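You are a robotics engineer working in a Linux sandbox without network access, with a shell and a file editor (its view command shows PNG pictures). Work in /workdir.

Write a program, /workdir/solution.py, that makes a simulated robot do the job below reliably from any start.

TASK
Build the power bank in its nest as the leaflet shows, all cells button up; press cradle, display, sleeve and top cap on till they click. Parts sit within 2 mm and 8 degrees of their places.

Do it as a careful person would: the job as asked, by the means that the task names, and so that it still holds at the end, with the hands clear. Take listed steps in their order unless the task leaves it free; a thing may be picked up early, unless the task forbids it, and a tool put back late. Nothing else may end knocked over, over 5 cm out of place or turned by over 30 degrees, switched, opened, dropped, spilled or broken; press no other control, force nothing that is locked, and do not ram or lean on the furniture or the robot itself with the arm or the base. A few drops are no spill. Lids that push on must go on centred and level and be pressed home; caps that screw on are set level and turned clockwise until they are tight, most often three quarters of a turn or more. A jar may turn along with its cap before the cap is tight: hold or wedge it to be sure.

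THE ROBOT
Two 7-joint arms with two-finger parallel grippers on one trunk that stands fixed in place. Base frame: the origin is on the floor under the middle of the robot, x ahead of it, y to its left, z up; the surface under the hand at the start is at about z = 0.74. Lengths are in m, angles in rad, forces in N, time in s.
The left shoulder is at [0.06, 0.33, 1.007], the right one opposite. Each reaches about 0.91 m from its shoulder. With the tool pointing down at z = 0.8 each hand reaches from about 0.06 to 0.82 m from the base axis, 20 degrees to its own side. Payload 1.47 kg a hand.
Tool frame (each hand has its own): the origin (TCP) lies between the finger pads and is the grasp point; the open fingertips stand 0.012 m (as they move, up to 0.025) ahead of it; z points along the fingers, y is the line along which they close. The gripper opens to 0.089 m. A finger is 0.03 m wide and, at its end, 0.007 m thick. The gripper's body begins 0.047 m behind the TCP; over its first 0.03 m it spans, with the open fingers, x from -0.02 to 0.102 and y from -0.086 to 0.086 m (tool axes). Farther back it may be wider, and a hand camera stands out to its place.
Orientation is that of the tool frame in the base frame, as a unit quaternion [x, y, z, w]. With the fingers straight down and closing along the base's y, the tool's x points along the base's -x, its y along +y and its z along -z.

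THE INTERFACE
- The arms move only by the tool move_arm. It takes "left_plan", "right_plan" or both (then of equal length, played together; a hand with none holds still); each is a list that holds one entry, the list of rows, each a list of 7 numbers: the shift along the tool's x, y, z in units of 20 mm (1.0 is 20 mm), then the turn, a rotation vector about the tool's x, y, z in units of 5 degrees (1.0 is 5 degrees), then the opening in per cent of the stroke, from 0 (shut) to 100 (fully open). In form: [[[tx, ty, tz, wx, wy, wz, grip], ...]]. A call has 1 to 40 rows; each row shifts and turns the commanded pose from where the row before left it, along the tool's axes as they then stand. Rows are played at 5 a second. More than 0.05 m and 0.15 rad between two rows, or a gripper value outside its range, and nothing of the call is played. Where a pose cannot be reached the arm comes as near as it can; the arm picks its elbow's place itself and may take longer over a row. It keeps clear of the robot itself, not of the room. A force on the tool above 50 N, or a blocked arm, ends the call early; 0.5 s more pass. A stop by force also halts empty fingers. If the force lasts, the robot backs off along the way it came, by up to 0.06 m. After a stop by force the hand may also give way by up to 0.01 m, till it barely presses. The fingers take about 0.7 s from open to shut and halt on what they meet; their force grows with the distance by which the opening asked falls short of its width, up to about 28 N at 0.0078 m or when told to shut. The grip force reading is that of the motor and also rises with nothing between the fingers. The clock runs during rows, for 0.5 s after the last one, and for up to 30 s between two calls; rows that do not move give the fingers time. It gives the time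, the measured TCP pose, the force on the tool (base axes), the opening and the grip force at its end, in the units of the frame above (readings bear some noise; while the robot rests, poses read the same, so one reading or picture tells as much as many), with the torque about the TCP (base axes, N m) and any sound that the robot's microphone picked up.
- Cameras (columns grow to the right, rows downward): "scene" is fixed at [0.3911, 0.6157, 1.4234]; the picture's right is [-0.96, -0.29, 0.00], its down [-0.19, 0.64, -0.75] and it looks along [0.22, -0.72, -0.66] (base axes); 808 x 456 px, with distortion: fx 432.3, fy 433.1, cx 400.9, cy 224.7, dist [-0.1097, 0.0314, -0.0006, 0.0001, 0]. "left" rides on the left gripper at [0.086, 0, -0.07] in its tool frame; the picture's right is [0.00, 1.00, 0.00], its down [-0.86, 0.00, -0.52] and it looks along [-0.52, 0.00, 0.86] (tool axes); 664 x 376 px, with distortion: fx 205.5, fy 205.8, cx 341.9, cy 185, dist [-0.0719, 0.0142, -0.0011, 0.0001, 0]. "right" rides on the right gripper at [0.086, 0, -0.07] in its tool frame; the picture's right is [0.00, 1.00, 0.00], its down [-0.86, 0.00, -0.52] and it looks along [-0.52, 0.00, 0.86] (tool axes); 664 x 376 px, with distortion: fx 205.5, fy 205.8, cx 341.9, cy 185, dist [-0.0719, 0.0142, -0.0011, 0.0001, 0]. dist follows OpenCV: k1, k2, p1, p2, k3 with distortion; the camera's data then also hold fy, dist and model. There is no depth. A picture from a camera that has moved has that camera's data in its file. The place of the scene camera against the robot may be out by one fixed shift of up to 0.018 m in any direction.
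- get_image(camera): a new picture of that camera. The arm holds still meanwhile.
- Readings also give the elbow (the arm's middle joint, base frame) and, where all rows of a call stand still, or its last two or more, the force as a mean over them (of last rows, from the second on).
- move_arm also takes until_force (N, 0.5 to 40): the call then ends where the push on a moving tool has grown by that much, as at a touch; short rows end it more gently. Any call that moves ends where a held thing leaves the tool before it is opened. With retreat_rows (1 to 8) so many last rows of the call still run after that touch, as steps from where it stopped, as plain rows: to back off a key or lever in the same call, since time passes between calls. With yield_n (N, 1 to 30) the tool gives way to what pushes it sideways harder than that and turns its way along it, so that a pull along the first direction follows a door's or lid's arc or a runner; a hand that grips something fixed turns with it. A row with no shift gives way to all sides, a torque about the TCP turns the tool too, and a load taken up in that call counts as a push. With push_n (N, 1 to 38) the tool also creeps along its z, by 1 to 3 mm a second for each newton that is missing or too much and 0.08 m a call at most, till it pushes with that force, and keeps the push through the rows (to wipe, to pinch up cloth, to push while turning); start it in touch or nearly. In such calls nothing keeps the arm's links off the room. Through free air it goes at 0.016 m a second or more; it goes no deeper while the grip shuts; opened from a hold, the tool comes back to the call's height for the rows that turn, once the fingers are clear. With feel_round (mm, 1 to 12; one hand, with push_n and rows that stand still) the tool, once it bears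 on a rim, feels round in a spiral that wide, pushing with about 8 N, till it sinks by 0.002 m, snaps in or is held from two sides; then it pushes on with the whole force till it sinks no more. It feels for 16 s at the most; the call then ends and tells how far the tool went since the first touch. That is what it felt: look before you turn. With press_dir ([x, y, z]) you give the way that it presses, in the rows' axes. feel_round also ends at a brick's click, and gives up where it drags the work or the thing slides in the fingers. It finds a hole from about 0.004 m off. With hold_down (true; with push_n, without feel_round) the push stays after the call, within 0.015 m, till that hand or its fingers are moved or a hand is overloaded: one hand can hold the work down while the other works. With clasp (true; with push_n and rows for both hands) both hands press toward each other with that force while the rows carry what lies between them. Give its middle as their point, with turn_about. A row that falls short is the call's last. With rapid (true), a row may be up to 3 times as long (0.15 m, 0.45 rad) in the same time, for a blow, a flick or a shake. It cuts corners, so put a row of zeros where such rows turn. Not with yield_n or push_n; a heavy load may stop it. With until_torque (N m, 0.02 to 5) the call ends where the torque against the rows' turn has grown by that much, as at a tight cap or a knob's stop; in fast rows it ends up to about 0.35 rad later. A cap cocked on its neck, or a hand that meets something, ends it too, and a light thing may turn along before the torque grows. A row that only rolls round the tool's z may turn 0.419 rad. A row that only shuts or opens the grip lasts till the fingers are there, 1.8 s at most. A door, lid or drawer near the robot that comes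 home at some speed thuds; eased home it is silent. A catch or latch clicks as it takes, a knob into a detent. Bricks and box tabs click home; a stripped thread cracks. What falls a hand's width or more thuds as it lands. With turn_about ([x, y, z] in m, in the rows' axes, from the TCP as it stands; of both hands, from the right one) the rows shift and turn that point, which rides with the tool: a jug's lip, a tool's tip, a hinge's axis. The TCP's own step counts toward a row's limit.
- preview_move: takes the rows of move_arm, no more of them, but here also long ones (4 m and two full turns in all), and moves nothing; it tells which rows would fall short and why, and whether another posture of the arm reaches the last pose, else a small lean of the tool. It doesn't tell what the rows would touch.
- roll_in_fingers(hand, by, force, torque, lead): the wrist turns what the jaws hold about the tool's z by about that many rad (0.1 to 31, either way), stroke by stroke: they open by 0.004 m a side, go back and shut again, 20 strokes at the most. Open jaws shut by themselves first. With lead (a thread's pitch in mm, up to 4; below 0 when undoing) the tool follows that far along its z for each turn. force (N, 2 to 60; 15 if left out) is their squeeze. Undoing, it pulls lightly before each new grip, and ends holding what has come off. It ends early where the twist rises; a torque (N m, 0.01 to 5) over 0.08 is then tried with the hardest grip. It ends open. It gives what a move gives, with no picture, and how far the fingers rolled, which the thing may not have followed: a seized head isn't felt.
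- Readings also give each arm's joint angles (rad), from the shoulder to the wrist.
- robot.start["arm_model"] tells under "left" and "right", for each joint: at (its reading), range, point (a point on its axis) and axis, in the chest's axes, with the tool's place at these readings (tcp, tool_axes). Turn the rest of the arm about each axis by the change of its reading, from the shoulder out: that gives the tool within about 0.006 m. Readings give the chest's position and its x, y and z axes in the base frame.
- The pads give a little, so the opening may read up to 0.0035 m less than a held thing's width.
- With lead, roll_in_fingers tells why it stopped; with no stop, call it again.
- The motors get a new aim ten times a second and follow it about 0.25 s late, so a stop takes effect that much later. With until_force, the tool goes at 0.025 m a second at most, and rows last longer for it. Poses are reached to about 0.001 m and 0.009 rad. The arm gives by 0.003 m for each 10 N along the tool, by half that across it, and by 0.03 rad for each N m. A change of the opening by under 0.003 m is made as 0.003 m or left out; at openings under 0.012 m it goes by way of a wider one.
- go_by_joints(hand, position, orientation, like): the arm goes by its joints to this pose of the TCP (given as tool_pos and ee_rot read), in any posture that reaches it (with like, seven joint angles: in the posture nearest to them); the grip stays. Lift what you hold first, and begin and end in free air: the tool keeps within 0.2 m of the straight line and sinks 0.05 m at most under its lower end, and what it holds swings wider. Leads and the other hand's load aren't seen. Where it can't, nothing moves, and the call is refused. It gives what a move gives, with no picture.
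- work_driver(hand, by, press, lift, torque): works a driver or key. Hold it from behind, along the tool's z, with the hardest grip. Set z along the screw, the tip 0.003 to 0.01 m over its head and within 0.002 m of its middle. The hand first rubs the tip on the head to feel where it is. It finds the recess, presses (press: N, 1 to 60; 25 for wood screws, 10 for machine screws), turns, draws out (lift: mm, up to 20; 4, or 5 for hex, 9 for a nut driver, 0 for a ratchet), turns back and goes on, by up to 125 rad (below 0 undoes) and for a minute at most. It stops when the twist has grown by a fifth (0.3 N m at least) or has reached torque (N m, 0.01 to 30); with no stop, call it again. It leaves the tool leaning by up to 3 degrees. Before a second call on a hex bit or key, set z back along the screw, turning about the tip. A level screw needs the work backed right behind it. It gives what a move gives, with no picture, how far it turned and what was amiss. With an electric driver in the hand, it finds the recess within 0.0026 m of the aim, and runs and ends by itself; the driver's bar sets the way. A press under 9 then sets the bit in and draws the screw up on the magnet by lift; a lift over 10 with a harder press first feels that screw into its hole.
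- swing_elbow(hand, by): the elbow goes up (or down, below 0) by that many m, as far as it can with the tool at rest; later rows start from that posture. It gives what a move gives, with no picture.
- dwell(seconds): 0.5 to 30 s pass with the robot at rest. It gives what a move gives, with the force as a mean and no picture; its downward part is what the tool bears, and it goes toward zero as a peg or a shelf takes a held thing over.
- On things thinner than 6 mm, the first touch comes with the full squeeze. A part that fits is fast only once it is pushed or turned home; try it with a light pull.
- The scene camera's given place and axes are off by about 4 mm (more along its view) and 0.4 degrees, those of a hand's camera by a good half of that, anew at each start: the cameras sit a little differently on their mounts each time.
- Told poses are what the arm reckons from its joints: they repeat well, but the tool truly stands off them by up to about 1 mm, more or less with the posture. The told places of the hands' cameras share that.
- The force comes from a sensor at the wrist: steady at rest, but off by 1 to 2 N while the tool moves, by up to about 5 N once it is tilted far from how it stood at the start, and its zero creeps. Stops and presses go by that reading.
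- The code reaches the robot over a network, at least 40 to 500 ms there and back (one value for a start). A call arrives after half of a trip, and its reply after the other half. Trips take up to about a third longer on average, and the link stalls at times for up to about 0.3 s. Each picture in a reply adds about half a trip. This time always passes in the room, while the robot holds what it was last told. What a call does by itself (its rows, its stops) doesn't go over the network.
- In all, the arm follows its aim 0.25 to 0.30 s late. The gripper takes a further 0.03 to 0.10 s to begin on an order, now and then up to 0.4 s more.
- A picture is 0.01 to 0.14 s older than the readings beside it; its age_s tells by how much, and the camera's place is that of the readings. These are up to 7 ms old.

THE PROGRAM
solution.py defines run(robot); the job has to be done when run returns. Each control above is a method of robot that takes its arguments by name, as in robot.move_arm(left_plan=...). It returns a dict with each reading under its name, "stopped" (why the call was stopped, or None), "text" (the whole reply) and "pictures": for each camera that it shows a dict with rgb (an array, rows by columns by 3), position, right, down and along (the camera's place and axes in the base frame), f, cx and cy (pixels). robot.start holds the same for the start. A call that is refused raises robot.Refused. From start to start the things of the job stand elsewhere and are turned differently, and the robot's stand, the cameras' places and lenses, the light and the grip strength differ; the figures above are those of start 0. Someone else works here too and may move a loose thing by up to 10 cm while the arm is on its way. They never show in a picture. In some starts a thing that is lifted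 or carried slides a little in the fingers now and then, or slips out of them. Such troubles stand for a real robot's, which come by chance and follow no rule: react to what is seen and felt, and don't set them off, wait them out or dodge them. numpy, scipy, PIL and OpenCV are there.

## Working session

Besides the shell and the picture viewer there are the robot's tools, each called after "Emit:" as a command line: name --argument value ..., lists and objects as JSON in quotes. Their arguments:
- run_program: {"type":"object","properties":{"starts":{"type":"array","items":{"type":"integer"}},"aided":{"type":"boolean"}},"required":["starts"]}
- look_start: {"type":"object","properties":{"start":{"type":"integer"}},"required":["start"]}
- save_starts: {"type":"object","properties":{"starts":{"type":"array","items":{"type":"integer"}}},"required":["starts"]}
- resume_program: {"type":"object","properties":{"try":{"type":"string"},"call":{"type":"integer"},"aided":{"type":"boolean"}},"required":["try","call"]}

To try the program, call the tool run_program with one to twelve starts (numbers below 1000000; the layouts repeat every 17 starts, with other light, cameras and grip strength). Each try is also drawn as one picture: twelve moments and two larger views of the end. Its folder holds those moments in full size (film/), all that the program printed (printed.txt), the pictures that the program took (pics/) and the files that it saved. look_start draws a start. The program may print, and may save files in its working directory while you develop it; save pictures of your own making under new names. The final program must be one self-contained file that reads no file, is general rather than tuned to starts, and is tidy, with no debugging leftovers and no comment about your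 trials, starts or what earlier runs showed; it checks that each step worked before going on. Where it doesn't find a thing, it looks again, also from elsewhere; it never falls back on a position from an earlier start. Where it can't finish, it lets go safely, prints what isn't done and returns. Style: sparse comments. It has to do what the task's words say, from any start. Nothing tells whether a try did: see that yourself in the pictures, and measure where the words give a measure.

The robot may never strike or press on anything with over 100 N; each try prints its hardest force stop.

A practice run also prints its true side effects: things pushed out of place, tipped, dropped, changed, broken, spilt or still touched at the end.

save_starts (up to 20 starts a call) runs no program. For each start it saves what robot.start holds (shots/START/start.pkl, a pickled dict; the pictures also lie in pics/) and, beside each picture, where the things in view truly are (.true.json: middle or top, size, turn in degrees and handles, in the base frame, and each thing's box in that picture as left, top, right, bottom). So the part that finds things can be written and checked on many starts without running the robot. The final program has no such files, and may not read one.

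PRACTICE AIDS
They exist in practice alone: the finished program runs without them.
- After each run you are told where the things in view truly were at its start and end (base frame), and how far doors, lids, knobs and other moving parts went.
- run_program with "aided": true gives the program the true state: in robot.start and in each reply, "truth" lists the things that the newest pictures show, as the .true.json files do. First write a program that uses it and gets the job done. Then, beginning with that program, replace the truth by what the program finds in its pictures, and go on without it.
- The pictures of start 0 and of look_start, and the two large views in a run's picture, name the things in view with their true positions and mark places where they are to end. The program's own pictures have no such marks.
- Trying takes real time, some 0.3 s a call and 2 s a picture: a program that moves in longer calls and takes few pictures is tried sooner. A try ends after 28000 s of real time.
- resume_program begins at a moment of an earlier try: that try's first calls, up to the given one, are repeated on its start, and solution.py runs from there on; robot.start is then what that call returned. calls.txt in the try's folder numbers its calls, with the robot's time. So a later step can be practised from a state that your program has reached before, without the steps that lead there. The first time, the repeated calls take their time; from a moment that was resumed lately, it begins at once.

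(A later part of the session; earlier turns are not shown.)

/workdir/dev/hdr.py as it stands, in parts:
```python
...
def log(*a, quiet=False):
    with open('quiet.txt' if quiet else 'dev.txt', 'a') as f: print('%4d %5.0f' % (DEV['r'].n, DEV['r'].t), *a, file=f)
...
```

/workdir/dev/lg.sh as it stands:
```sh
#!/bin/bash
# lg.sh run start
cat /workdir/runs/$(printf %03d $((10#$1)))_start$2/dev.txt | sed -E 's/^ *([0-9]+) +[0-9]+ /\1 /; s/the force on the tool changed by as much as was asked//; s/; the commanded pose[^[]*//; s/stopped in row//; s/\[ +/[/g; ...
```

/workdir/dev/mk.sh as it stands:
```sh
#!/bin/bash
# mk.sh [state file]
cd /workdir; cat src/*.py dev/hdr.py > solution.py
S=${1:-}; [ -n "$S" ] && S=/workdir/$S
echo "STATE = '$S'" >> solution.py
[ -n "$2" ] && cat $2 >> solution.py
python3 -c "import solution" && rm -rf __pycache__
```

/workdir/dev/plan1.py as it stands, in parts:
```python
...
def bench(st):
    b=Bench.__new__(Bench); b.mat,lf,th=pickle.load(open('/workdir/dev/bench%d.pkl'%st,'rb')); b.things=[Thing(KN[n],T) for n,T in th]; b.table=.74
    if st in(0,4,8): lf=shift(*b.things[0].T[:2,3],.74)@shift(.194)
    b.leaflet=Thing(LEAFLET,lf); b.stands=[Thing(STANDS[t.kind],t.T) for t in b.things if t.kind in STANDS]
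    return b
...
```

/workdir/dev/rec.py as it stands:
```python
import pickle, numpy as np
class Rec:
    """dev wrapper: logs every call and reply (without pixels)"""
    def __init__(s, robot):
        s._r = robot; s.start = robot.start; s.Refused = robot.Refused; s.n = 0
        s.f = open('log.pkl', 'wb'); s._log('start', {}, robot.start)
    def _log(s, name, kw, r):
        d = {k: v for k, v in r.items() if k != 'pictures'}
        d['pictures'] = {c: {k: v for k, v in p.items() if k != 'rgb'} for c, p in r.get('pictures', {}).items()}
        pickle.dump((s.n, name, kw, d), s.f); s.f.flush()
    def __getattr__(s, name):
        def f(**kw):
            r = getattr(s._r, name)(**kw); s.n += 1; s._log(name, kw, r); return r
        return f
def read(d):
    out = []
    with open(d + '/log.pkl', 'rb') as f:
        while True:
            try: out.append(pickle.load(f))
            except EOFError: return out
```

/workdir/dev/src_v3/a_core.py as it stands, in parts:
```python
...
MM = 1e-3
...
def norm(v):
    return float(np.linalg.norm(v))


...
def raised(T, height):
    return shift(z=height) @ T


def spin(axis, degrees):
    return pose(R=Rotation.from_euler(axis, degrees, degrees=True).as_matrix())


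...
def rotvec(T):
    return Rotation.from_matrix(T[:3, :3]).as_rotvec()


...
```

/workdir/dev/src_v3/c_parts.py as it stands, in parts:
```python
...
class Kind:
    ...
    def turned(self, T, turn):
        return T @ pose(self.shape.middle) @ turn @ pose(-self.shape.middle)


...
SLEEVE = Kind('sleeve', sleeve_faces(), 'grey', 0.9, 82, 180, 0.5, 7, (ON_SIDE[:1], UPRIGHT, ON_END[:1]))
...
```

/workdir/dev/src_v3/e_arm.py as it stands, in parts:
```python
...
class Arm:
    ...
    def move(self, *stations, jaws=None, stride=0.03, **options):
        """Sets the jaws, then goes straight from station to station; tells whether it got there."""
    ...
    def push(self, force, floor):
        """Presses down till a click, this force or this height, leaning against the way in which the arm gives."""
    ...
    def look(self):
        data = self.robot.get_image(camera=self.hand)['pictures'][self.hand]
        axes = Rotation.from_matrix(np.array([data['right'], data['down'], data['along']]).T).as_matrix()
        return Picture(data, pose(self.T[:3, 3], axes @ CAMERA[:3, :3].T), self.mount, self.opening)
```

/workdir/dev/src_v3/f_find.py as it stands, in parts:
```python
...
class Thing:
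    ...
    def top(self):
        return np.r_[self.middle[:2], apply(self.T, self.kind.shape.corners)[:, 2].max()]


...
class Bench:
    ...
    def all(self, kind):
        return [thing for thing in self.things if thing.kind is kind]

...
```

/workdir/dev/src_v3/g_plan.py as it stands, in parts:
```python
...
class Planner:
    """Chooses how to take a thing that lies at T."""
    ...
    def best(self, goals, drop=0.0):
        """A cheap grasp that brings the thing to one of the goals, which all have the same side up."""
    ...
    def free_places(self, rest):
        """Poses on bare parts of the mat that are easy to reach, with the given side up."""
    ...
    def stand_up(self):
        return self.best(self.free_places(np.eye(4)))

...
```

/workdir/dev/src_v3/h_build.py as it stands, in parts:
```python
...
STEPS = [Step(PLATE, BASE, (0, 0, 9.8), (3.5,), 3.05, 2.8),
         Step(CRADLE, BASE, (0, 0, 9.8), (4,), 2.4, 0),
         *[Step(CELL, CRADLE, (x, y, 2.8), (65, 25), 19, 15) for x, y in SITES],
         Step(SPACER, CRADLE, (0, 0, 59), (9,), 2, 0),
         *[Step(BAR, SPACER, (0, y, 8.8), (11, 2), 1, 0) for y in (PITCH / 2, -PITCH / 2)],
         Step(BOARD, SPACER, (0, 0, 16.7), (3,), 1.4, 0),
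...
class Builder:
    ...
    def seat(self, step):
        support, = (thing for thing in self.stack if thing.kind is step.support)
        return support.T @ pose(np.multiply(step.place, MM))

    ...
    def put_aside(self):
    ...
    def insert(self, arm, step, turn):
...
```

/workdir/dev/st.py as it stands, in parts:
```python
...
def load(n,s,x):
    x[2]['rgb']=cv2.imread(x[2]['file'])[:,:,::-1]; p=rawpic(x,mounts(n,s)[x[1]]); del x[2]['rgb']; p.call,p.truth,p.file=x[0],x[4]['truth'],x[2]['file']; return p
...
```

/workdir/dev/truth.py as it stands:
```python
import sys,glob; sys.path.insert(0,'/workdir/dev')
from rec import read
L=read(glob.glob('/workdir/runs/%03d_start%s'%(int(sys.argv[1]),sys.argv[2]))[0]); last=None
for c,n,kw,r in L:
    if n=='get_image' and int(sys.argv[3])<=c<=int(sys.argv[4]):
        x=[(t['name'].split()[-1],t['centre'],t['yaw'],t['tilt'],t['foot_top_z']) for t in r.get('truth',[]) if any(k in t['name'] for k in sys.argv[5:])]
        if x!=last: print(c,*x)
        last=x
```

```bash
cd /workdir; python3 dev/truth.py 19 15 0 999 sleeve; python3 - <<'E'
import sys,glob; sys.path.insert(0,'/workdir/dev')
from rec import read
for d in ['019_start15','018_start15']:
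    L=read('runs/'+d)
    for c,n,kw,r in L:
        if n in('get_image','start'): print(d,c,[t['name'] for t in r.get('truth',[])])
E
cat runs/019_start15/printed.txt; ls shots; ls shots/15 shots/15/pics; python3 -c "
import json,glob
for f in sorted(glob.glob('/workdir/shots/*/pics/*.true.json')):
    d=json.load(open(f))
    ts=d if isinstance(d,list) else d.get('things',d)
    for t in ts:
        if 'sleeve' in str(t.get('name','')): print(f[15:],t)
" | cut -c1-420
```

```text
355
019_start15 0 ['contact plate', 'lithium cell', 'lithium cell', 'lithium cell', 'lithium cell', 'lithium cell', 'lithium cell', 'lithium cell', 'lithium cell', 'cell spacer', 'contact bar', 'contact bar', 'charging board', 'power button cap', 'cell cradle', 'charge display']
019_start15 355 ['contact plate', 'lithium cell', 'lithium cell', 'lithium cell', 'lithium cell', 'lithium cell', 'lithium cell', 'lithium cell', 'lithium cell', 'cell spacer', 'contact bar', 'contact bar', 'charging board', 'power button cap', 'cell cradle', 'charge display']
019_start15 358 ['contact plate', 'lithium cell', 'lithium cell', 'lithium cell', 'lithium cell', 'lithium cell', 'lithium cell', 'lithium cell', 'lithium cell', 'cell spacer', 'contact bar', 'contact bar', 'charging board', 'power button cap', 'cell cradle', 'charge display']
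019_start15 361 ['contact plate', 'lithium cell', 'lithium cell', 'lithium cell', 'lithium cell', 'lithium cell', 'lithium cell', 'lithium cell', 'lithium cell', 'cell spacer', 'contact bar', 'contact bar', 'charging board', 'power button cap', 'cell cradle', 'charge display']
019_start15 364 ['contact plate', 'lithium cell', 'lithium cell', 'lithium cell', 'lithium cell', 'lithium cell', 'lithium cell', 'lithium cell', 'lithium cell', 'cell spacer', 'contact bar', 'contact bar', 'charging board', 'power button cap', 'cell cradle', 'charge display']
018_start15 0 ['contact plate', 'lithium cell', 'lithium cell', 'lithium cell', 'lithium cell', 'lithium cell', 'lithium cell', 'lithium cell', 'lithium cell', 'cell spacer', 'contact bar', 'contact bar', 'charging board', 'power button cap', 'cell cradle', 'charge display']
018_start15 354 ['contact plate', 'lithium cell', 'lithium cell', 'lithium cell', 'lithium cell', 'lithium cell', 'lithium cell', 'lithium cell', 'lithium cell', 'cell spacer', 'contact bar', 'contact bar', 'charging board', 'power button cap', 'cell cradle', 'charge display']
not done: sleeve, top cap
0
1
10
11
12
13
14
15
16
2
3
4
5
6
7
8
9
shots/15:
pics
start.pkl

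shots/15/pics:
000_left.json
000_left.png
000_left.true.json
000_right.json
000_right.png
000_right.true.json
000_scene.json
000_scene.png
000_scene.true.json
13/pics/000_left.true.json {'name': 'metal sleeve', 'centre': [0.457, -0.186, 0.767], 'size': [0.088, 0.047, 0.082], 'yaw': 85.0, 'tilt': 85, 'foot_top_z': [0.74, 0.794], 'box': [107, 106, 194, 167]}
13/pics/000_right.true.json {'name': 'metal sleeve', 'centre': [0.457, -0.186, 0.767], 'size': [0.088, 0.047, 0.082], 'yaw': 85.0, 'tilt': 85, 'foot_top_z': [0.74, 0.794], 'box': [408, 76, 482, 134]}
13/pics/000_scene.true.json {'name': 'metal sleeve', 'centre': [0.457, -0.186, 0.767], 'size': [0.088, 0.047, 0.082], 'yaw': 85.0, 'tilt': 85, 'foot_top_z': [0.74, 0.794]}
16/pics/000_left.true.json {'name': 'metal sleeve', 'centre': [0.544, -0.244, 0.769], 'size': [0.088, 0.047, 0.082], 'yaw': 12.0, 'tilt': 90, 'foot_top_z': [0.746, 0.793], 'box': [96, 151, 179, 211]}
16/pics/000_right.true.json {'name': 'metal sleeve', 'centre': [0.544, -0.244, 0.769], 'size': [0.088, 0.047, 0.082], 'yaw': 12.0, 'tilt': 90, 'foot_top_z': [0.746, 0.793], 'box': [302, 152, 350, 202]}
16/pics/000_scene.true.json {'name': 'metal sleeve', 'centre': [0.544, -0.244, 0.769], 'size': [0.088, 0.047, 0.082], 'yaw': 12.0, 'tilt': 90, 'foot_top_z': [0.746, 0.793], 'box': [443, 154, 452, 187]}
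5/pics/000_left.true.json {'name': 'metal sleeve', 'centre': [0.446, -0.134, 0.769], 'size': [0.088, 0.047, 0.082], 'yaw': -14.0, 'tilt': 90, 'foot_top_z': [0.746, 0.793], 'box': [140, 93, 214, 161]}
5/pics/000_right.true.json {'name': 'metal sleeve', 'centre': [0.446, -0.134, 0.769], 'size': [0.088, 0.047, 0.082], 'yaw': -14.0, 'tilt': 90, 'foot_top_z': [0.746, 0.793], 'box': [349, 102, 411, 165]}
5/pics/000_scene.true.json {'name': 'metal sleeve', 'centre': [0.446, -0.134, 0.769], 'size': [0.088, 0.047, 0.082], 'yaw': -14.0, 'tilt': 90, 'foot_top_z': [0.746, 0.793], 'box': [442, 225, 482, 256]}
```

```bash
cd /workdir; python3 -c "
from PIL import Image
import glob, numpy as np
fs=sorted(glob.glob('runs/019_start15/pics/*.png'))
W=Image.new('RGB',(1400,1300))
for i,f in enumerate(fs):
    im=Image.open(f).crop((275,115,415,245)).resize((700,650),Image.LANCZOS)
    a=(np.asarray(im)/255.)**0.55*255*1.2
    W.paste(Image.fromarray(a.clip(0,255).astype('uint8')),((i%2)*700,(i//2)*650))
W.save('/tmp/a.png')
"; ls runs | head -30; ls /tmp/*.png | head -50
```

```text
002_start1
003_start2
004_start2
005_start2
006_start0
006_start1
006_start2
006_start3
006_start4
006_start5
006_start6
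006_start7
006_start8
007_start10
007_start11
007_start12
007_start13
007_start14
007_start15
007_start16
007_start9
008_start2
009_start2
010_start2
011_start0
011_start1
011_start5
011_start6
012_start5
013_start5
/tmp/a.png
/tmp/b.png
/tmp/leaf0.png
/tmp/leaf1.png
/tmp/leaf2.png
/tmp/m0.png
/tmp/m1.png
/tmp/m2.png
```

View /tmp/a.png

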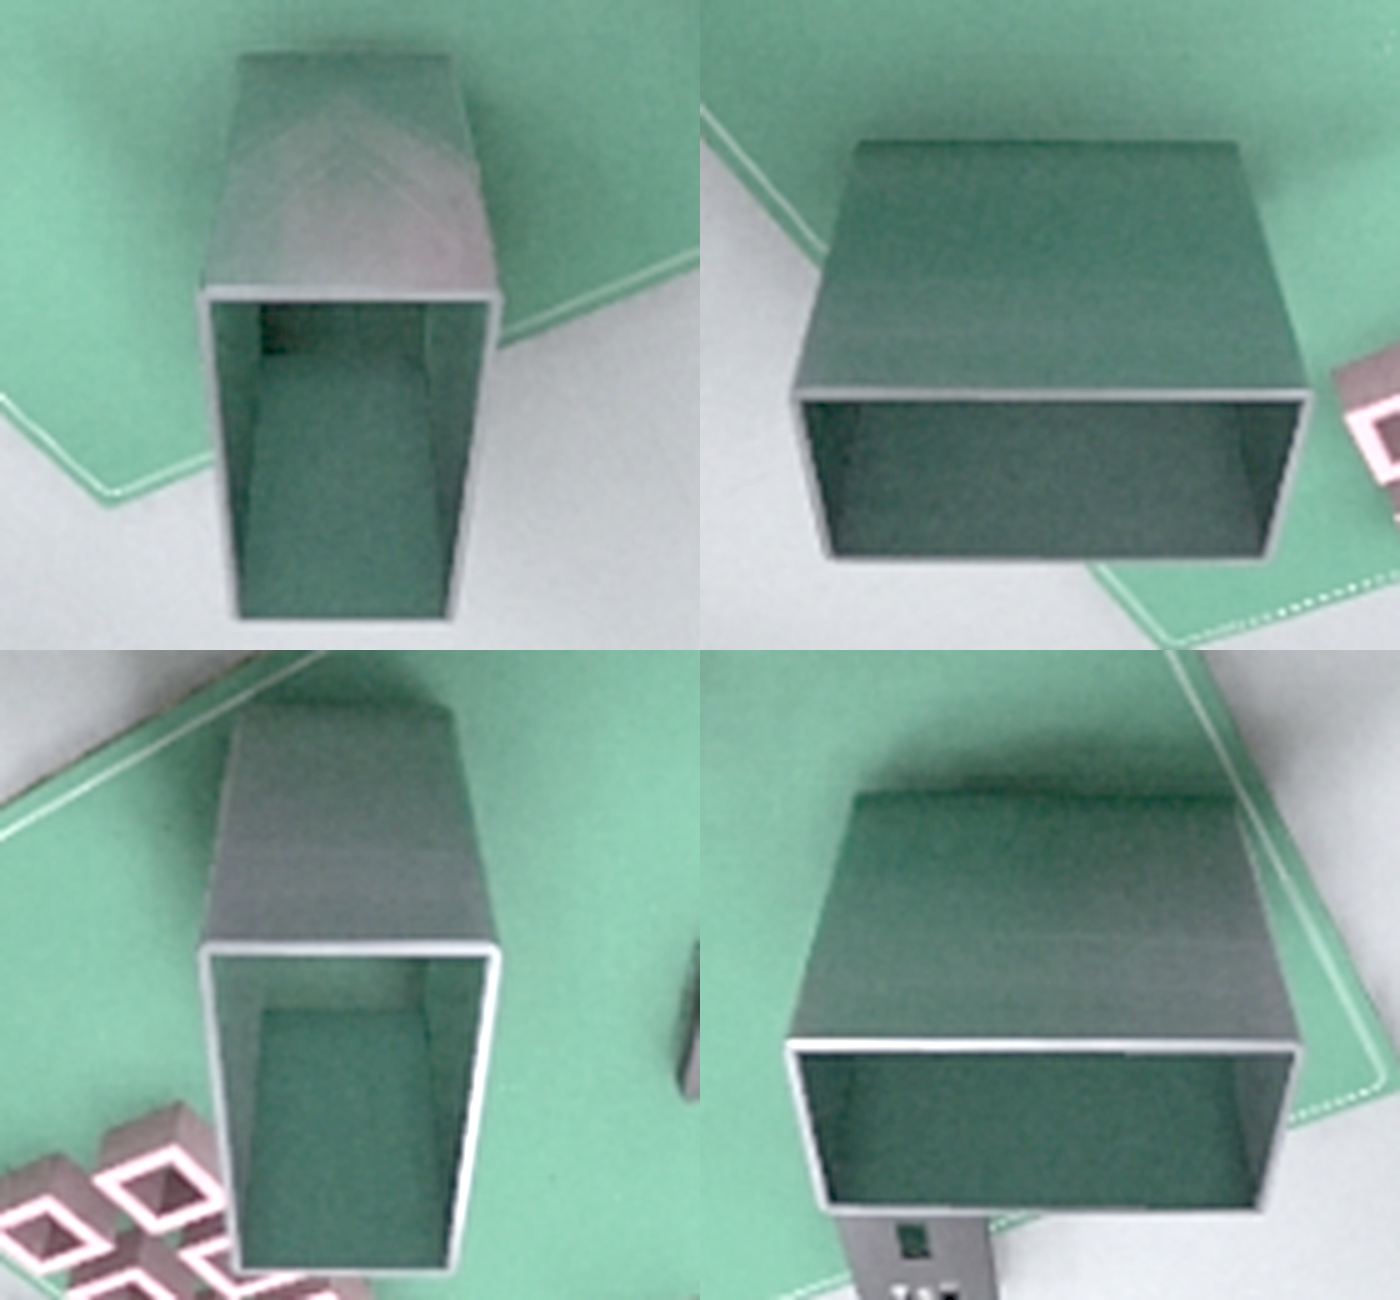

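```bash
cd /workdir; python3 -c "
from PIL import Image
for i in range(3): print(Image.open('/tmp/leaf%d.png'%i).size)"; for s in 15 0 2 3 12 13 8; do echo "--- $s"; W=130 dev/lg.sh 17 $s | sed -n '/STEP 16/,$p' | grep -v "found\|heard: a cl" | head -34; done | cut -c1-125 | head -150
```

```text
(1440, 1200)
(1440, 1200)
(1440, 1200)
--- 15
330 == STEP 16 sleeve cpu 48
330 grasp right STAGE 43.2 [42.9 8.34 95.99] 45 2
337 sight sleeve 0.72 [1.62 -0.9 -0.81 0.67 -0.53 2.06] [476.13 17.98 767.47] 90.7 2
339 last look 0.74 [-0.27 0.29 0.15 0.44 0.2 1.25]
344 gripped 1.5 [-0.4 -0.13 0.43] [-0.3 -0.4 0.6]
348 in hand sleeve [0.46 0.52 0.52] SLID [0.62 0.29 -1.11 -0.2 0.59 -0.66]
350 set down [-0.54 -0.35 -0.05] [-0.1 -0.3 0.6]
351 == STEP 16 sleeve cpu 51
351 grasp right direct 0.9 [-0. 0. 85.05] 0 47
354 sight sleeve 0.51 [-0.1 -0.87 -0.15 -0. 0. -0.31] [555.73 -219.04 786.5] 0.0 1
356 last look 0.58 [-0.52 0.09 -0.16 -0.14 0.45 -0.03]
361 gripped 46.7 [-0.06 -0. 0.21] [-0.2 -0.6 0.5]
365 in hand sleeve [0.49 0.51 0.49] [0.13 -0. 0.11 -0.21 0.3 -0.]
365 track spacer 0.47 [-0.06 0.03 0.01 0.33] [0.16 0.27 0.28]
367 in hand sleeve [0.58 0.59 0.61] [-0.02 -0.04 -0.14 -0.19 0.04 0.05]
368 lower [0.13 0.41 68.63] [-0.5 -0.6 0.1]
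369 FEEL [0.23 -1.09 -0.17] [0.5 0.5 3.6] 
370 push [570.3 64. 2.83] 0.5 [-0.1 0.5 8.2] 0 
371 push [570.2 64. 2.83] 0.5 [-0.2 0.8 12.7] 0 
372 push [570.2 64. 2.73] 0.4 [0.8 0.6 17.] 0 
373 push [570.1 63.9 2.63] 0.5 [0. 0.6 21.3] 0 
374 push [570. 63.8 1.43] 0.7 [-0.1 -0.1 23.5] 0 
375 push [569.8 63.7 -1.77] 0.4 [1.7 1.5 24.] 0 
379 TOUCH [-0.28 -0.46 0.58] [-0.7 -0.4 1.3]
380 push [568.6 63.2 3.18] 0.3 [0.5 0.5 4.5] 0 
381 push [568.8 63.3 2.88] 0.3 [-1.2 -1.1 10.] 0 
382 push [568.6 63.3 2.68] 0.3 [0.1 0.1 12.5] 0 
383 push [568.8 63.5 1.88] 0.2 [-1.1 -1.5 17.8] 0 
384 push [568.5 63.4 1.68] 0.2 [0.2 0.3 20.8] 0 
385 push [568.5 63.4 1.88] 0.2 [0.3 0.3 25.4] 0 
386 push [568.5 63.5 1.58] 0.1 [-0.9 -1.3 30.1] 0 
387 push [568.2 63.4 1.68] 0.5 [-1.2 -1. 34.8] 0 
388 push [568.6 63.5 -0.02] 0.2 [0.8 -0.1 37.] 0 
389 TROUBLE the sleeve is not home
--- 0
324 == STEP 16 sleeve cpu 44
324 grasp right STAGE 43.8 [-42.9 8.34 95.99] 45 2
331 sight sleeve 0.69 [-41.49 2.33 39.23 -0.44 90.16 -1.05] [501.11 -87.71 771.59] 90.4 2
331 == STEP 16 sleeve cpu 45
331 grasp left STAGE 43.1 [42.9 5.69 93.34] 45 2
338 sight sleeve 0.72 [-43.28 -2.94 41.1 -1.1 89.96 -1.34] [503.02 -88.96 768.82] 90.2 2
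338 == STEP 16 sleeve cpu 46
338 grasp right STAGE 42.7 [42.9 5.69 93.34] 45 2
345 sight sleeve 0.61 [0.05 0.06 -0.12 0.59 -0.95 2.8] [503.49 -88.54 768.55] 90.6 2
347 last look 0.62 [0.29 0.16 -0.7 0.28 -0.13 -0.18]
349 gripped 2.0 [0.43 -0.64 -2.24] [-3. 1.3 2.7]
353 in hand sleeve [0.57 0.57 0.57] [0.48 0.27 -0.08 -0.24 0.09 -0.29]
355 set down [-0.68 -0.24 0.04] [1. -1. 0.4]
356 == STEP 16 sleeve cpu 47
356 grasp right direct 0.6 [-0. 0. 85.05] 0 47
359 sight sleeve 0.51 [-0.32 -1.49 -0.22 -0. 0. -0.02] [595.3 -176.55 787.12] 0.0 1
361 last look 0.55 [0.71 -0.18 0.14 -0.08 0. 0.01]
363 gripped 46.8 [0.06 0.2 -0.01] [-1.1 0.1 -0.7]
367 in hand sleeve [0.52 0.53 0.53] [0.12 -0.02 0.17 0.33 0.26 -0.11]
367 track spacer 0.45 [-0.52 -0.11 -0. 0.22] [0.07 1.55 1.]
369 in hand sleeve [0.6 0.6 0.6] [-0.04 0. 0.02 -0.14 0.08 -0.01]
370 lower [0.1 -0.38 68.11] [-1.2 0.3 -0.9]
371 FEEL [-0.3 0.02 -0.09] [-2.5 -0.3 4.8] 
372 push [621. -34.7 2.81] 0.4 [-3.9 -1. 9.2] 0 
373 push [620.7 -34.7 2.81] 0.4 [-2.2 -0.5 12.1] 0 
374 push [620.7 -34.7 2.71] 0.4 [-0.1 1.2 16.3] 0 
375 push [620.7 -34.6 2.61] 0.4 [-2.4 -0.7 21.9] 0 
376 push [620.6 -34.6 0.31] 0.5 [0.1 0.4 23.1] 0 
377 push [620.7 -34.6 -3.29] 0.2 [1.2 1.1 23.1] 0 
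381 TOUCH [-0.19 0.45 -0.1] [-1.3 0.2 0.8]
382 push [620. -34.2 2.9] 0.3 [0.1 0.8 4.6] 0 
383 push [619.8 -34. 2.9] 0.0 [-0.1 1.5 8.5] 0 
384 push [619.8 -33.9 2.8] 0.2 [-1.3 0.7 14.1] 0 
385 push [619.5 -34.1 2.3] 0.1 [-1.4 0.7 17.4] 0 
--- 2
371 == STEP 16 sleeve cpu 55
371 grasp right STAGE 43.8 [42.9 8.34 95.99] 45 2
378 sight sleeve 0.76 [0.57 -1.04 -0.47 0.43 -0.5 2.29] [455.48 -214.95 768.16] 90.4 2
380 last look 0.79 [-0.25 0.19 0.19 0.21 0.33 1.2]
385 gripped 1.6 [-0.14 -0.13 0.44] [-0.1 -0.5 -0.3]
389 in hand sleeve [0.55 0.55 0.56] [1.27 -0.05 0.04 -0.34 -0.59 -0.26]
391 set down [0.96 0.24 -0.69] [0.6 0.2 0.1]
392 == STEP 16 sleeve cpu 58
392 grasp right direct 1.0 [-0. 0. 85.05] 0 47
395 sight sleeve 0.5 [0.65 0.28 -0.09 0. -0. -0.32] [516.71 -258.22 787.22] 0.0 1
397 last look 0.62 [-0.8 0.22 -0.24 0.02 0.27 0.26]
399 gripped 46.7 [-0.48 0.3 -0.34] [0.4 0.1 -0.1]
403 in hand sleeve [0.52 0.52 0.53] [0.19 0.03 0.17 -0.33 0.22 -0.2]
403 track spacer 0.46 [0.21 -0.34 -0.01 -0.09] [0.52 -0.51 0.21]
405 in hand sleeve [0.63 0.62 0.63] [-0.04 -0.01 0.01 -0.03 0.07 0.03]
406 lower [-0.08 -0.28 0.02] [0.7 -0.1 0.3]
407 push [569.4 13.8 2.92] 0.3 [1.2 -0.3 4.6] 0 
408 push [569.5 13.8 2.92] 0.3 [-0.7 -1.1 10.1] 0 
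409 push [569.5 13.8 2.92] 0.3 [-0.2 -0.3 14.2] 0 
410 push [569.5 13.9 2.92] 0.3 [0. -0.9 18.2] 0 
411 push [569.4 13.8 2.52] 0.2 [1.2 0.2 21.9] 0 
412 push [569.6 13.9 -0.78] 0.2 [0.3 -0.4 23.5] 0 
416 TOUCH [-0.71 -0.17 0.22] [0.6 0.3 0.4]
417 push [568.7 14.2 3.02] 0.2 [0.4 0.8 4.2] 0 
418 push [568.7 14.3 2.72] 0.2 [-0.8 -0.5 9.9] 0 
419 push [568.4 14.3 2.32] 0.2 [0.6 1. 12.2] 0 
420 push [568.4 14.4 2.12] 0.4 [-0.1 -0.6 17.8] 0 
421 push [568.4 14.4 1.82] 0.2 [-0.5 -0.1 22.] 0 
422 push [568.1 14.3 1.72] 0.4 [-1.5 -1.4 27.] 0 
423 push [565.1 14.3 1.22] 0.6 [0.5 -0.5 3.1] 0 1 (right hand): the held thing left the tool
424 TROUBLE the sleeve is not home
451 == STEP 16 sleeve cpu 92
451 TROUBLE the sleeve cannot be taken hold of
477 == STEP 16 sleeve cpu 102
--- 3
632 == STEP 16 sleeve cpu 138
632 grasp right STAGE 43.5 [42.9 8.34 95.99] 45 2
639 sight sleeve 0.8 [-0.17 -1.33 -0.44 -0.27 0.02 1.56] [449.32 -187.39 767.77] 89.7 2
641 last look 0.29 [-4.15 0.12 -2.75 0.15 1.1 -0.52]
641 TROUBLE the sleeve has moved
668 == STEP 16 sleeve cpu 143
668 grasp right STAGE 43.1 [42.9 8.34 95.99] 45 2
675 sight sleeve 0.7 [-3.38 -0.12 -0.15 -0. -0.08 0.] [513.29 -205.61 768.78] 90.0 2
677 last look 0.84 [0.86 -0.16 0.09 0.01 -0.26 0.53]
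679 gripped 2.0 [-0.19 -0.39 0.71] [1.2 0.5 -0.2]
683 in hand sleeve [0.59 0.59 0.61] [-0.42 0.04 -0.07 -0.23 -3.06 -0.04]
685 set down [-0.55 -0.9 -0.67] [0.8 0.3 0.5]
686 == STEP 16 sleeve cpu 145
686 grasp right direct 0.9 [-0. 0. 85.05] 0 47
689 sight sleeve 0.56 [-0.38 -0.79 -0.06 -0. -0. 0.14] [515.65 -307.19 786.64] 0.0 1
691 last look 0.64 [-0.17 -0.44 0.04 -0.13 0.04 0.11]
694 gripped 46.8 [0.08 0.65 0.25] [1.5 0.3 0.1]
698 in hand sleeve [0.56 0.56 0.56] [-0.12 0.01 0.15 0.14 0.32 -0.05]
698 track spacer 0.46 [0. -1.43 -0. 0.2] [0.49 -0.98 0.58]
700 in hand sleeve [0.65 0.66 0.67] [-0.04 0. 0.03 -0.01 0.01 0.04]
701 lower [-0.13 -0.36 68.92] [1.3 0.3 -0.5]
702 FEEL [0.67 -0.06 28.02] [1.4 0.2 0.3] ): it sank and bears again, or is held fro
703 lower [0.2 0.2 28.02] [1.2 0.4 0.3]
704 FEEL [1.3 0.5 0.52] [0.9 0.5 0.1] ): it sank and bears again, or is held fro
705 push [570.8 -35.2 3.22] 0.5 [1.1 -0.1 4.8] 0 
706 push [570.9 -35.4 3.02] 0.3 [-0.4 -1.5 9.2] 0 
707 push [570.8 -35.3 2.82] 0.6 [-0.7 -1. 15.2] 0 
708 push [570.8 -35.2 2.72] 0.8 [-0.4 -0.5 19.5] 0 
709 push [570.6 -35. 1.52] 1.1 [-0.7 -0.4 22.7] 0 
710 push [570.6 -35.1 -0.58] 1.0 [3.9 1.5 22.7] 0 
714 TOUCH [0.52 1. 0.33] [1.1 0.3 0.4]
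715 push [571.1 -35. 3.23] 0.2 [0.9 0.5 4.9] 0 
716 push [571.3 -35. 2.93] 0.0 [1. 0.7 9.7] 0 
717 push [571.1 -35. 2.83] 0.1 [0.3 -0.3 13.9] 0 
--- 12
370 == STEP 16 sleeve cpu 54
370 grasp right STAGE 43.1 [-42.9 8.34 95.99] 45 2
377 sight sleeve 0.73 [1.51 -0.08 -0.23 -0. -0.56 0.] [370.93 -22.78 763.35] 90.0 2
379 last look 0.75 [-0.42 -0.61 0.46 -0.54 0.43 -0.74]
384 gripped 1.7 [-0.22 -0.06 0.73] [-0.8 0.8 0.2]
388 in hand sleeve [0.56 0.57 0.56] [-0.03 -0.49 -0.53 0.29 0.44 0.85]
390 set down [-0.64 0.16 0.4] [1.1 -0.5 2.2]
391 == STEP 16 sleeve cpu 56
391 grasp right direct 0.9 [-0. 0. 85.05] 0 47
```

View /tmp/leaf1.png

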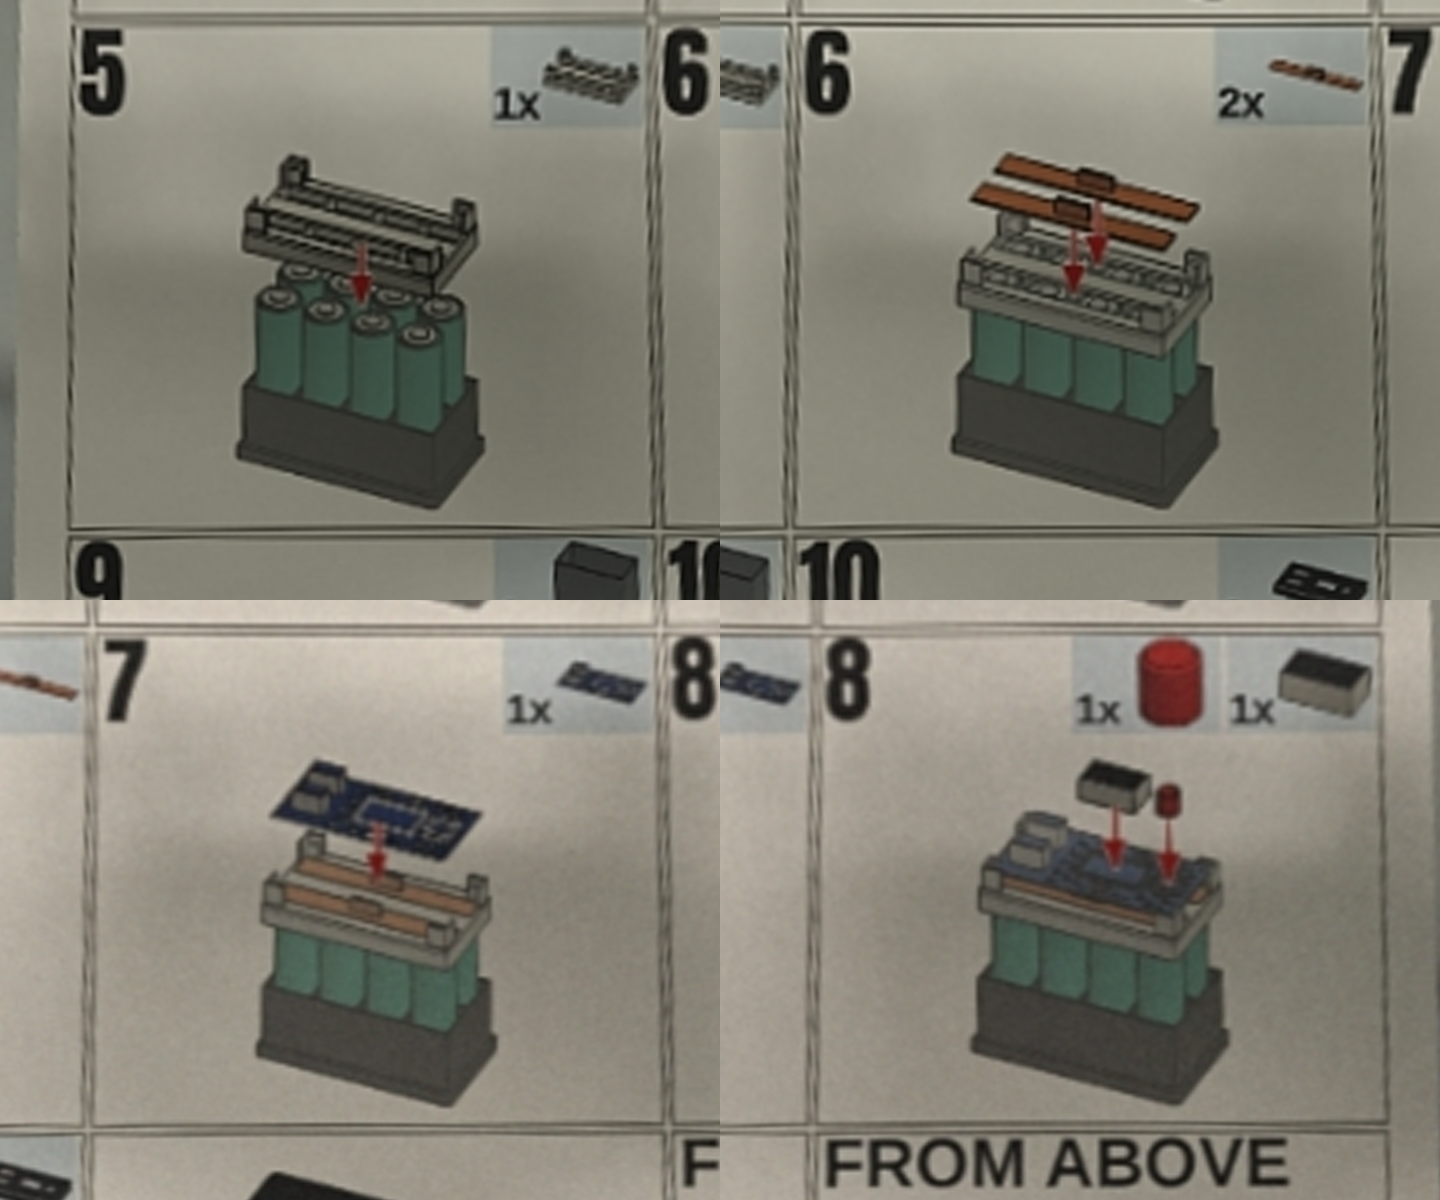

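View /tmp/leaf2.png

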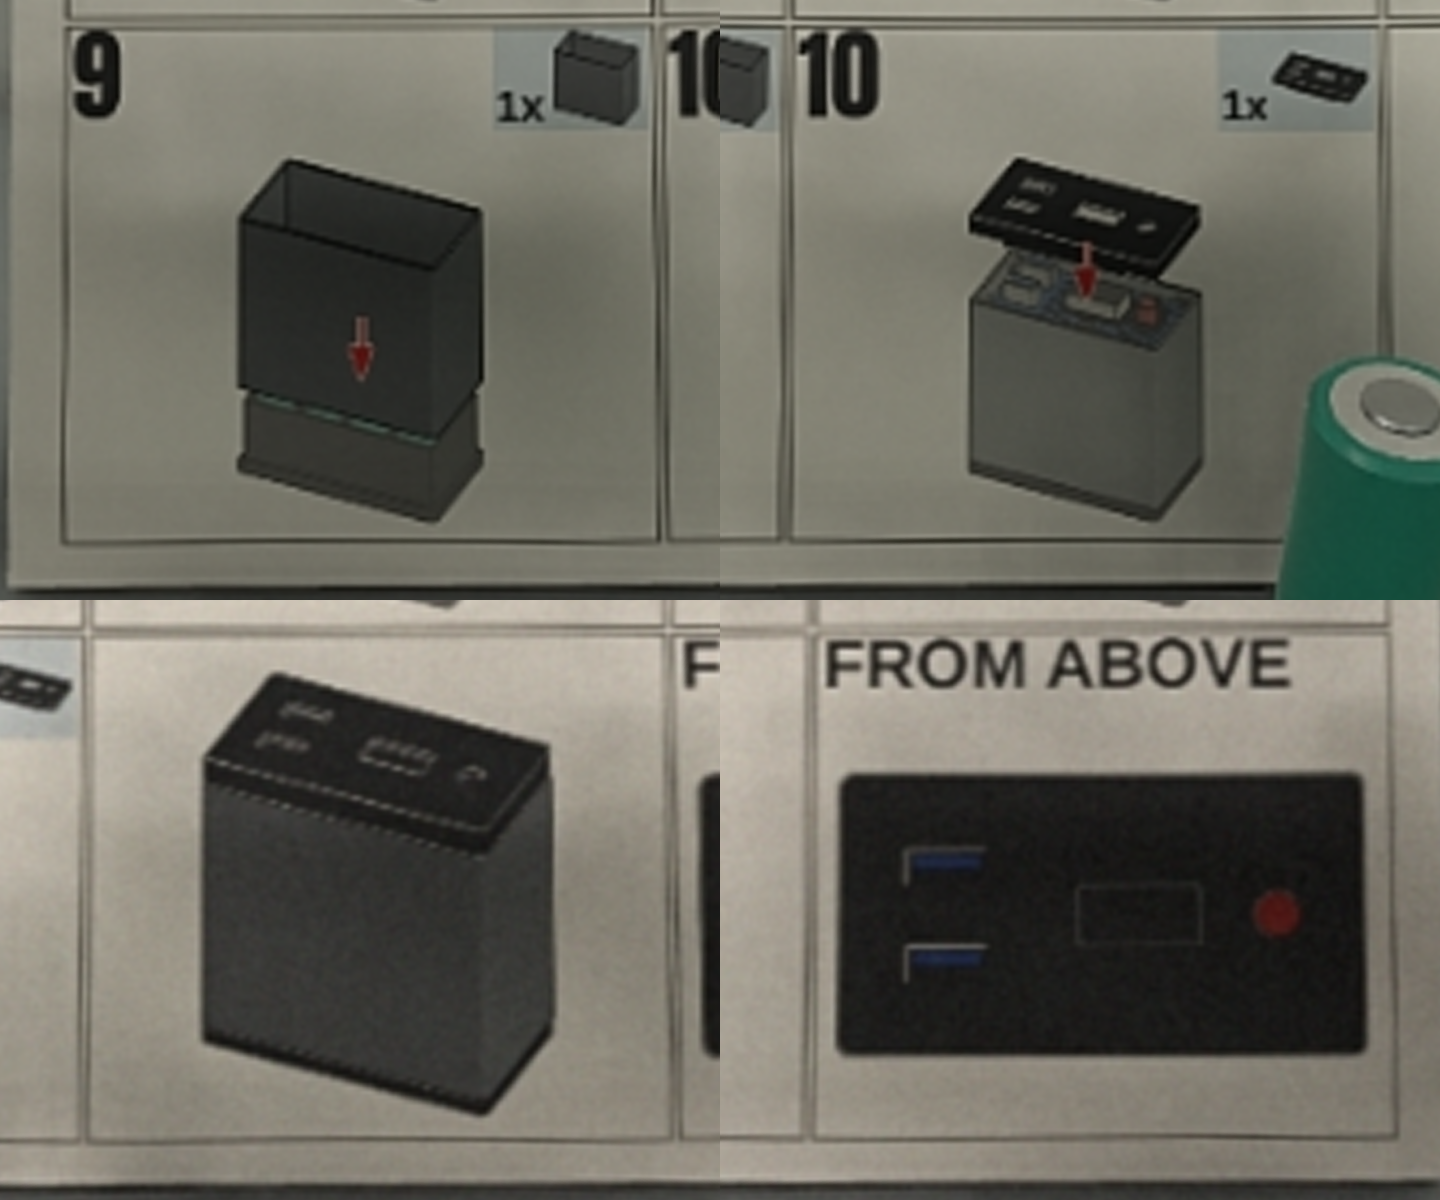

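```bash
cd /workdir; cat > dev/exp3.py <<'E'
_build = Builder.build
def lay_down(self):
    rests = [spin('x', 90) @ spin('z', yaw) for yaw in (90, 270)]
    for rest in rests:
        places = self.free_places(rest)
        while places and (grasp := self.best(places)):
            if Planner(self.bench, self.arms, self.thing, grasp.goal).stand_up():
                return grasp
            places = [T for T in places if norm(rotvec(inv(T) @ grasp.goal)) > 0.8]
Planner.lay_down = lay_down
def build(self):
    arm = self.arms[1]; step = STEPS[16]
    sl, = self.bench.all(SLEEVE)
    arm.aim, arm.jaws = arm.T.copy(), 0.038
    self.parked = {self.arms[0]}
    sl.T = self.seat(step); z0 = arm.T[2, 3]
    arm.move(jaws=0.050)
    arm.move(raised(arm.aim, -0.056), stride=0.003, until_force=3)
    log('deep', (z0 - arm.T[2, 3]) / MM, arm.force, arm.opening, (sl.top[2] - arm.T[2, 3]) / MM)
    arm.look()
    arm.move(raised(arm.aim, 0.012)); arm.move(jaws=0.038)
    log('closed', arm.opening, arm.force)
    for _ in range(2):
        arm.push(41, sl.top[2] - 0.052); log('after', arm.opening, (sl.top[2] - arm.T[2, 3]) / MM)
    arm.look()
    arm.move(jaws=0.051); arm.move(raised(arm.aim, z0 - arm.aim[2, 3]), stride=0.01); arm.move(jaws=0.038)
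    arm.load, arm.held, arm.width = sl, inv(arm.T) @ sl.T, arm.opening
    for _ in range(3):
        arm.move(raised(arm.aim, 0.03), stride=0.005, until_force=3); log('pull', arm.force, arm.stopped)
    arm.held = SLEEVE.turned(arm.held, spin('y', 180))
    self.put_aside()
    _build(self)
Builder.build = build
E
grep -n "" runs/017_start15/calls.txt | sed -n '366,376p' | cut -c1-150; dev/mk.sh runs/017_start15/state351.pkl dev/exp3.py
```

```text
366:366 576.9 s move_arm
367:367 576.9 s get_image
368:368 580.3 s move_arm
369:369 603.9 s move_arm
370:370 604.7 s move_arm
371:371 605.5 s move_arm
372:372 606.3 s move_arm
373:373 607.1 s move_arm
374:374 607.9 s move_arm
375:375 608.7 s move_arm
376:376 609.7 s move_arm
```

Emit:
resume_program --try "017_start15" --call 369 --aided true

```text
start 15: the program ran to its end; ended at 790 s after 122 calls; force stops 0; side effects: none; picture: runs/020_start15/film.png
truly, at the start (base frame, m): contact plate middle [0.495, 0.195, 0.755], turned -90.0 degrees; lithium cell middle [0.554, -0.087, 0.778], turned 111.0 degrees; lithium cell middle [0.692, 0.014, 0.778], turned 92.0 degrees; lithium cell middle [0.562, -0.051, 0.778], turned 162.0 degrees; lithium cell middle [0.739, -0.176, 0.778], turned -146.0 degrees; lithium cell middle [0.59, -0.089, 0.778], turned 86.0 degrees; lithium cell middle [0.731, -0.029, 0.778], turned 20.0 degrees; lithium cell middle [0.629, 0.1, 0.778], turned 104.0 degrees; lithium cell middle [0.647, -0.199, 0.778], turned -46.0 degrees; cell spacer middle [0.712, 0.144, 0.756], turned -71.0 degrees; contact bar middle [0.485, 0.32, 0.758], turned -90.0 degrees; contact bar middle [0.53, 0.32, 0.758], turned -90.0 degrees; charging board middle [0.6, 0.32, 0.76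], turned -90.0 degrees; power button cap middle [0.727, 0.067, 0.751], turned 55.0 degrees; cell cradle middle [0.57, 0.195, 0.76], turned -90.0 degrees; charge display middle [0.72, 0.367, 0.751], turned 115.0 degrees
truly, at the end (base frame, m): charging board middle [0.569, 0.065, 0.837], turned -90.0 degrees; power button cap middle [0.57, 0.036, 0.838], turned 11.0 degrees; charge display middle [0.569, 0.059, 0.838], turned 90.0 degrees; metal sleeve middle [0.57, 0.065, 0.797], turned 90.0 degrees; top cap middle [0.57, 0.065, 0.841], turned -90.0 degrees; power bank base middle [0.57, 0.065, 0.755], turned -90.0 degrees
the power bank is built
```

```bash
cd /workdir; W=130 dev/lg.sh 20 15
```

```text
353 deep 43.49999999999998 [-0.2 -0.4 1.7] 0.05 41.05387484170886
356 closed 0.0467 [1.8 0.3 1.3]
357 push [569.6 63.4 23.25] 0.6 [0.6 -1.2 6.2] 0 
358 push [569.9 63.5 23.05] 0.6 [-0.6 -1.9 10.6] 0 
359 push [569.7 63.4 22.85] 0.4 [0.6 -0.5 15.1] 0 
360 push [569.8 63.4 22.85] 0.4 [-0.3 -1. 20.] 0 
361 push [569.6 63.3 21.35] 0.6 [1.4 0.5 22.] 0 
362 push [569.4 63.2 19.15] 0.6 [2.4 0.8 22.4] 0 
363 push [569.4 63.1 14.75] 0.4 [2.4 1.6 23.] 0 
364 push [569.2 62.5 11.65] 0.3 [3.8 2.3 23.1] 0 
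365 push [569.2 62.5 11.65] 0.3 [-0.2 -0.6 30.2] 0 
366 push [569.3 62.5 11.55] 0.4 [-1. -1. 35.] 0 
367 push [569.3 62.5 11.55] 0.3 [-0.3 -1.2 39.8] 0 
368 push [569.3 62.5 11.45] 0.3 [-0.8 -1.1 44.6] 0 
369 after 0.0467 40.253874841708836
370 push [568.9 62.4 11.65] 0.3 [1.5 0.2 5.] 0 
371 push [569.1 62.4 11.65] 0.4 [-0.5 -1.5 11.3] 0 
372 push [569.1 62.5 11.55] 0.4 [0. -1.3 15.5] 0 
373 push [569. 62.5 11.55] 0.3 [-0.4 -1.2 20.4] 0 
374 push [569.1 62.5 11.55] 0.4 [0.2 -0.3 24.5] 0 
375 push [569. 62.5 11.55] 0.3 [0. -0.2 29.4] 0 
376 push [569.1 62.5 11.45] 0.4 [-1.5 -0.8 34.6] 0 
377 push [569. 62.5 11.45] 0.3 [-0.4 -1.2 39.1] 0 
378 push [569. 62.5 11.45] 0.4 [0.8 -0.1 43.] 0 
379 after 0.0467 40.35387484170882
384 pull [1.1 0.2 0.6] 2 (right hand): 
385 pull [1.2 0.2 0.7] 2 (right hand): 
386 pull [0.9 -0.3 0.4] 2 (right hand): 
390 in hand sleeve [0.47 0.47 0.47] [-0.78 -0.53 -0.14 0.3 0.23 0.15]
392 set down [0.29 -0.21 -0.24] [-0.3 -0.5 0.8]
393 == STEP 16 sleeve cpu 2
393 grasp right STAGE 18.1 [-14.94 0. -10.54] 45 47
398 sight sleeve 0.75 [0.02 -0.69 0.27 -0. 0. -0.47] [556.56 -218.78 786.38] 180.0 2
400 last look 0.66 [-0.6 -0.03 -0.12 -0.06 0.12 0.05]
402 gripped 46.7 [-0.01 -0.36 0.15] [-0.3 -1. 1.1]
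406 in hand sleeve [0.67 0.66 0.66] [0.03 0.37 -0.27 -0.04 0.08 -0.03]
408 set down [-0.04 -0.33 0.38] [-0.7 -0.5 0.7]
409 == STEP 16 sleeve cpu 7
409 grasp left STAGE 19.4 [41.33 0. 78.07] 45 47
416 sight sleeve 0.67 [-0.07 0.13 -0.18 -0.48 0. 0.] [564.43 -72.29 789.23] 90.0 2
418 last look 0.69 [-0.12 -0.95 0.31 -0.58 0.1 0.75]
421 gripped 46.7 [0.33 -0.16 0.51] [-0.6 0.1 0.2]
425 in hand sleeve [0.56 0.56 0.56] [-0.5 -0.3 -0.06 -0.3 0.42 -0.23]
427 set down [-0.08 0.01 0.03] [-1. -0.3 0.3]
428 == STEP 16 sleeve cpu 10
428 grasp left direct 0.7 [-0. 0. 85.05] 0 47
432 sight sleeve 0.56 [0.82 -0.39 -0.15 0. 0. -0.18] [646.83 211.25 786.5] 0.0 1
434 last look 0.65 [0.1 0.45 0.01 0.18 0.08 0.03]
436 gripped 46.7 [0.49 -0.35 -0.3] [-0.9 -0.2 -0.1]
440 in hand sleeve [0.57 0.57 0.57] [-0.32 -0.03 0.15 0.02 0.44 0.05]
440 track spacer 0.45 [-0.39 -1.16 0. -0.38] [-0.18 -0.92 -0.42]
442 in hand sleeve [0.59 0.58 0.59] [-0.11 -0.01 0.07 -0.4 0.08 -0.04]
443 lower [0.54 0.27 1.29] [-0.6 -0.8 0.6]
444 push [568.87 64.87 3.99] 0.4 [-0.9 -0.4 5.5] 0 
445 push [568.87 64.87 3.69] 0.5 [-1.3 -0.7 10.6] 0 
446 >>> heard: snap
446 push [568.97 64.57 2.79] 0.3 [0.3 -1.5 13.4] 1 
448 == STEP 17 top cap cpu 11
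448 grasp left direct 1.4 [-0. 0. 29.05] 0 47
453 sight top cap 0.6 [0.68 0.14 1.41 0.01 -1. -0.19] [460.04 -117.16 753.55] 1.0 2
455 last look 0.5 [2.15 0.55 -0.01 0.04 0.89 -0.29]
457 gripped 46.7 [-0.49 0.51 -0.39] [-0.9 -0.4 0.3]
461 in hand top cap [0.58 0.62 0.62] SLID [-0.85 -0.02 1.45 0.12 0.35 -0.02]
461 track sleeve 0.5 [1.4 1.22 0. 0.17] [1.23 0.29 -0.25]
463 in hand top cap [0.55 0.56 0.56] [-0.27 -0.02 0.05 -0. 0.12 -0.01]
464 lower [0.46 -0.3 4.12] [-1. 0.2 0.6]
465 FEEL [-2.54 1.3 2.72] [0.7 0.3 1.4] : it sank and bears again, or is held from
466 push [567.47 64.47 5.22] 1.2 [1.9 0.1 3.8] 0 
467 push [567.87 64.47 4.82] 1.0 [1.3 0.8 9.] 0 
468 push [568.17 64.27 4.32] 1.2 [2.1 1.1 13.6] 0 
469 >>> heard: snap
469 push [568.67 64.87 3.52] 0.9 [1.4 1.4 16.7] 1 
473 END cpu 13
```

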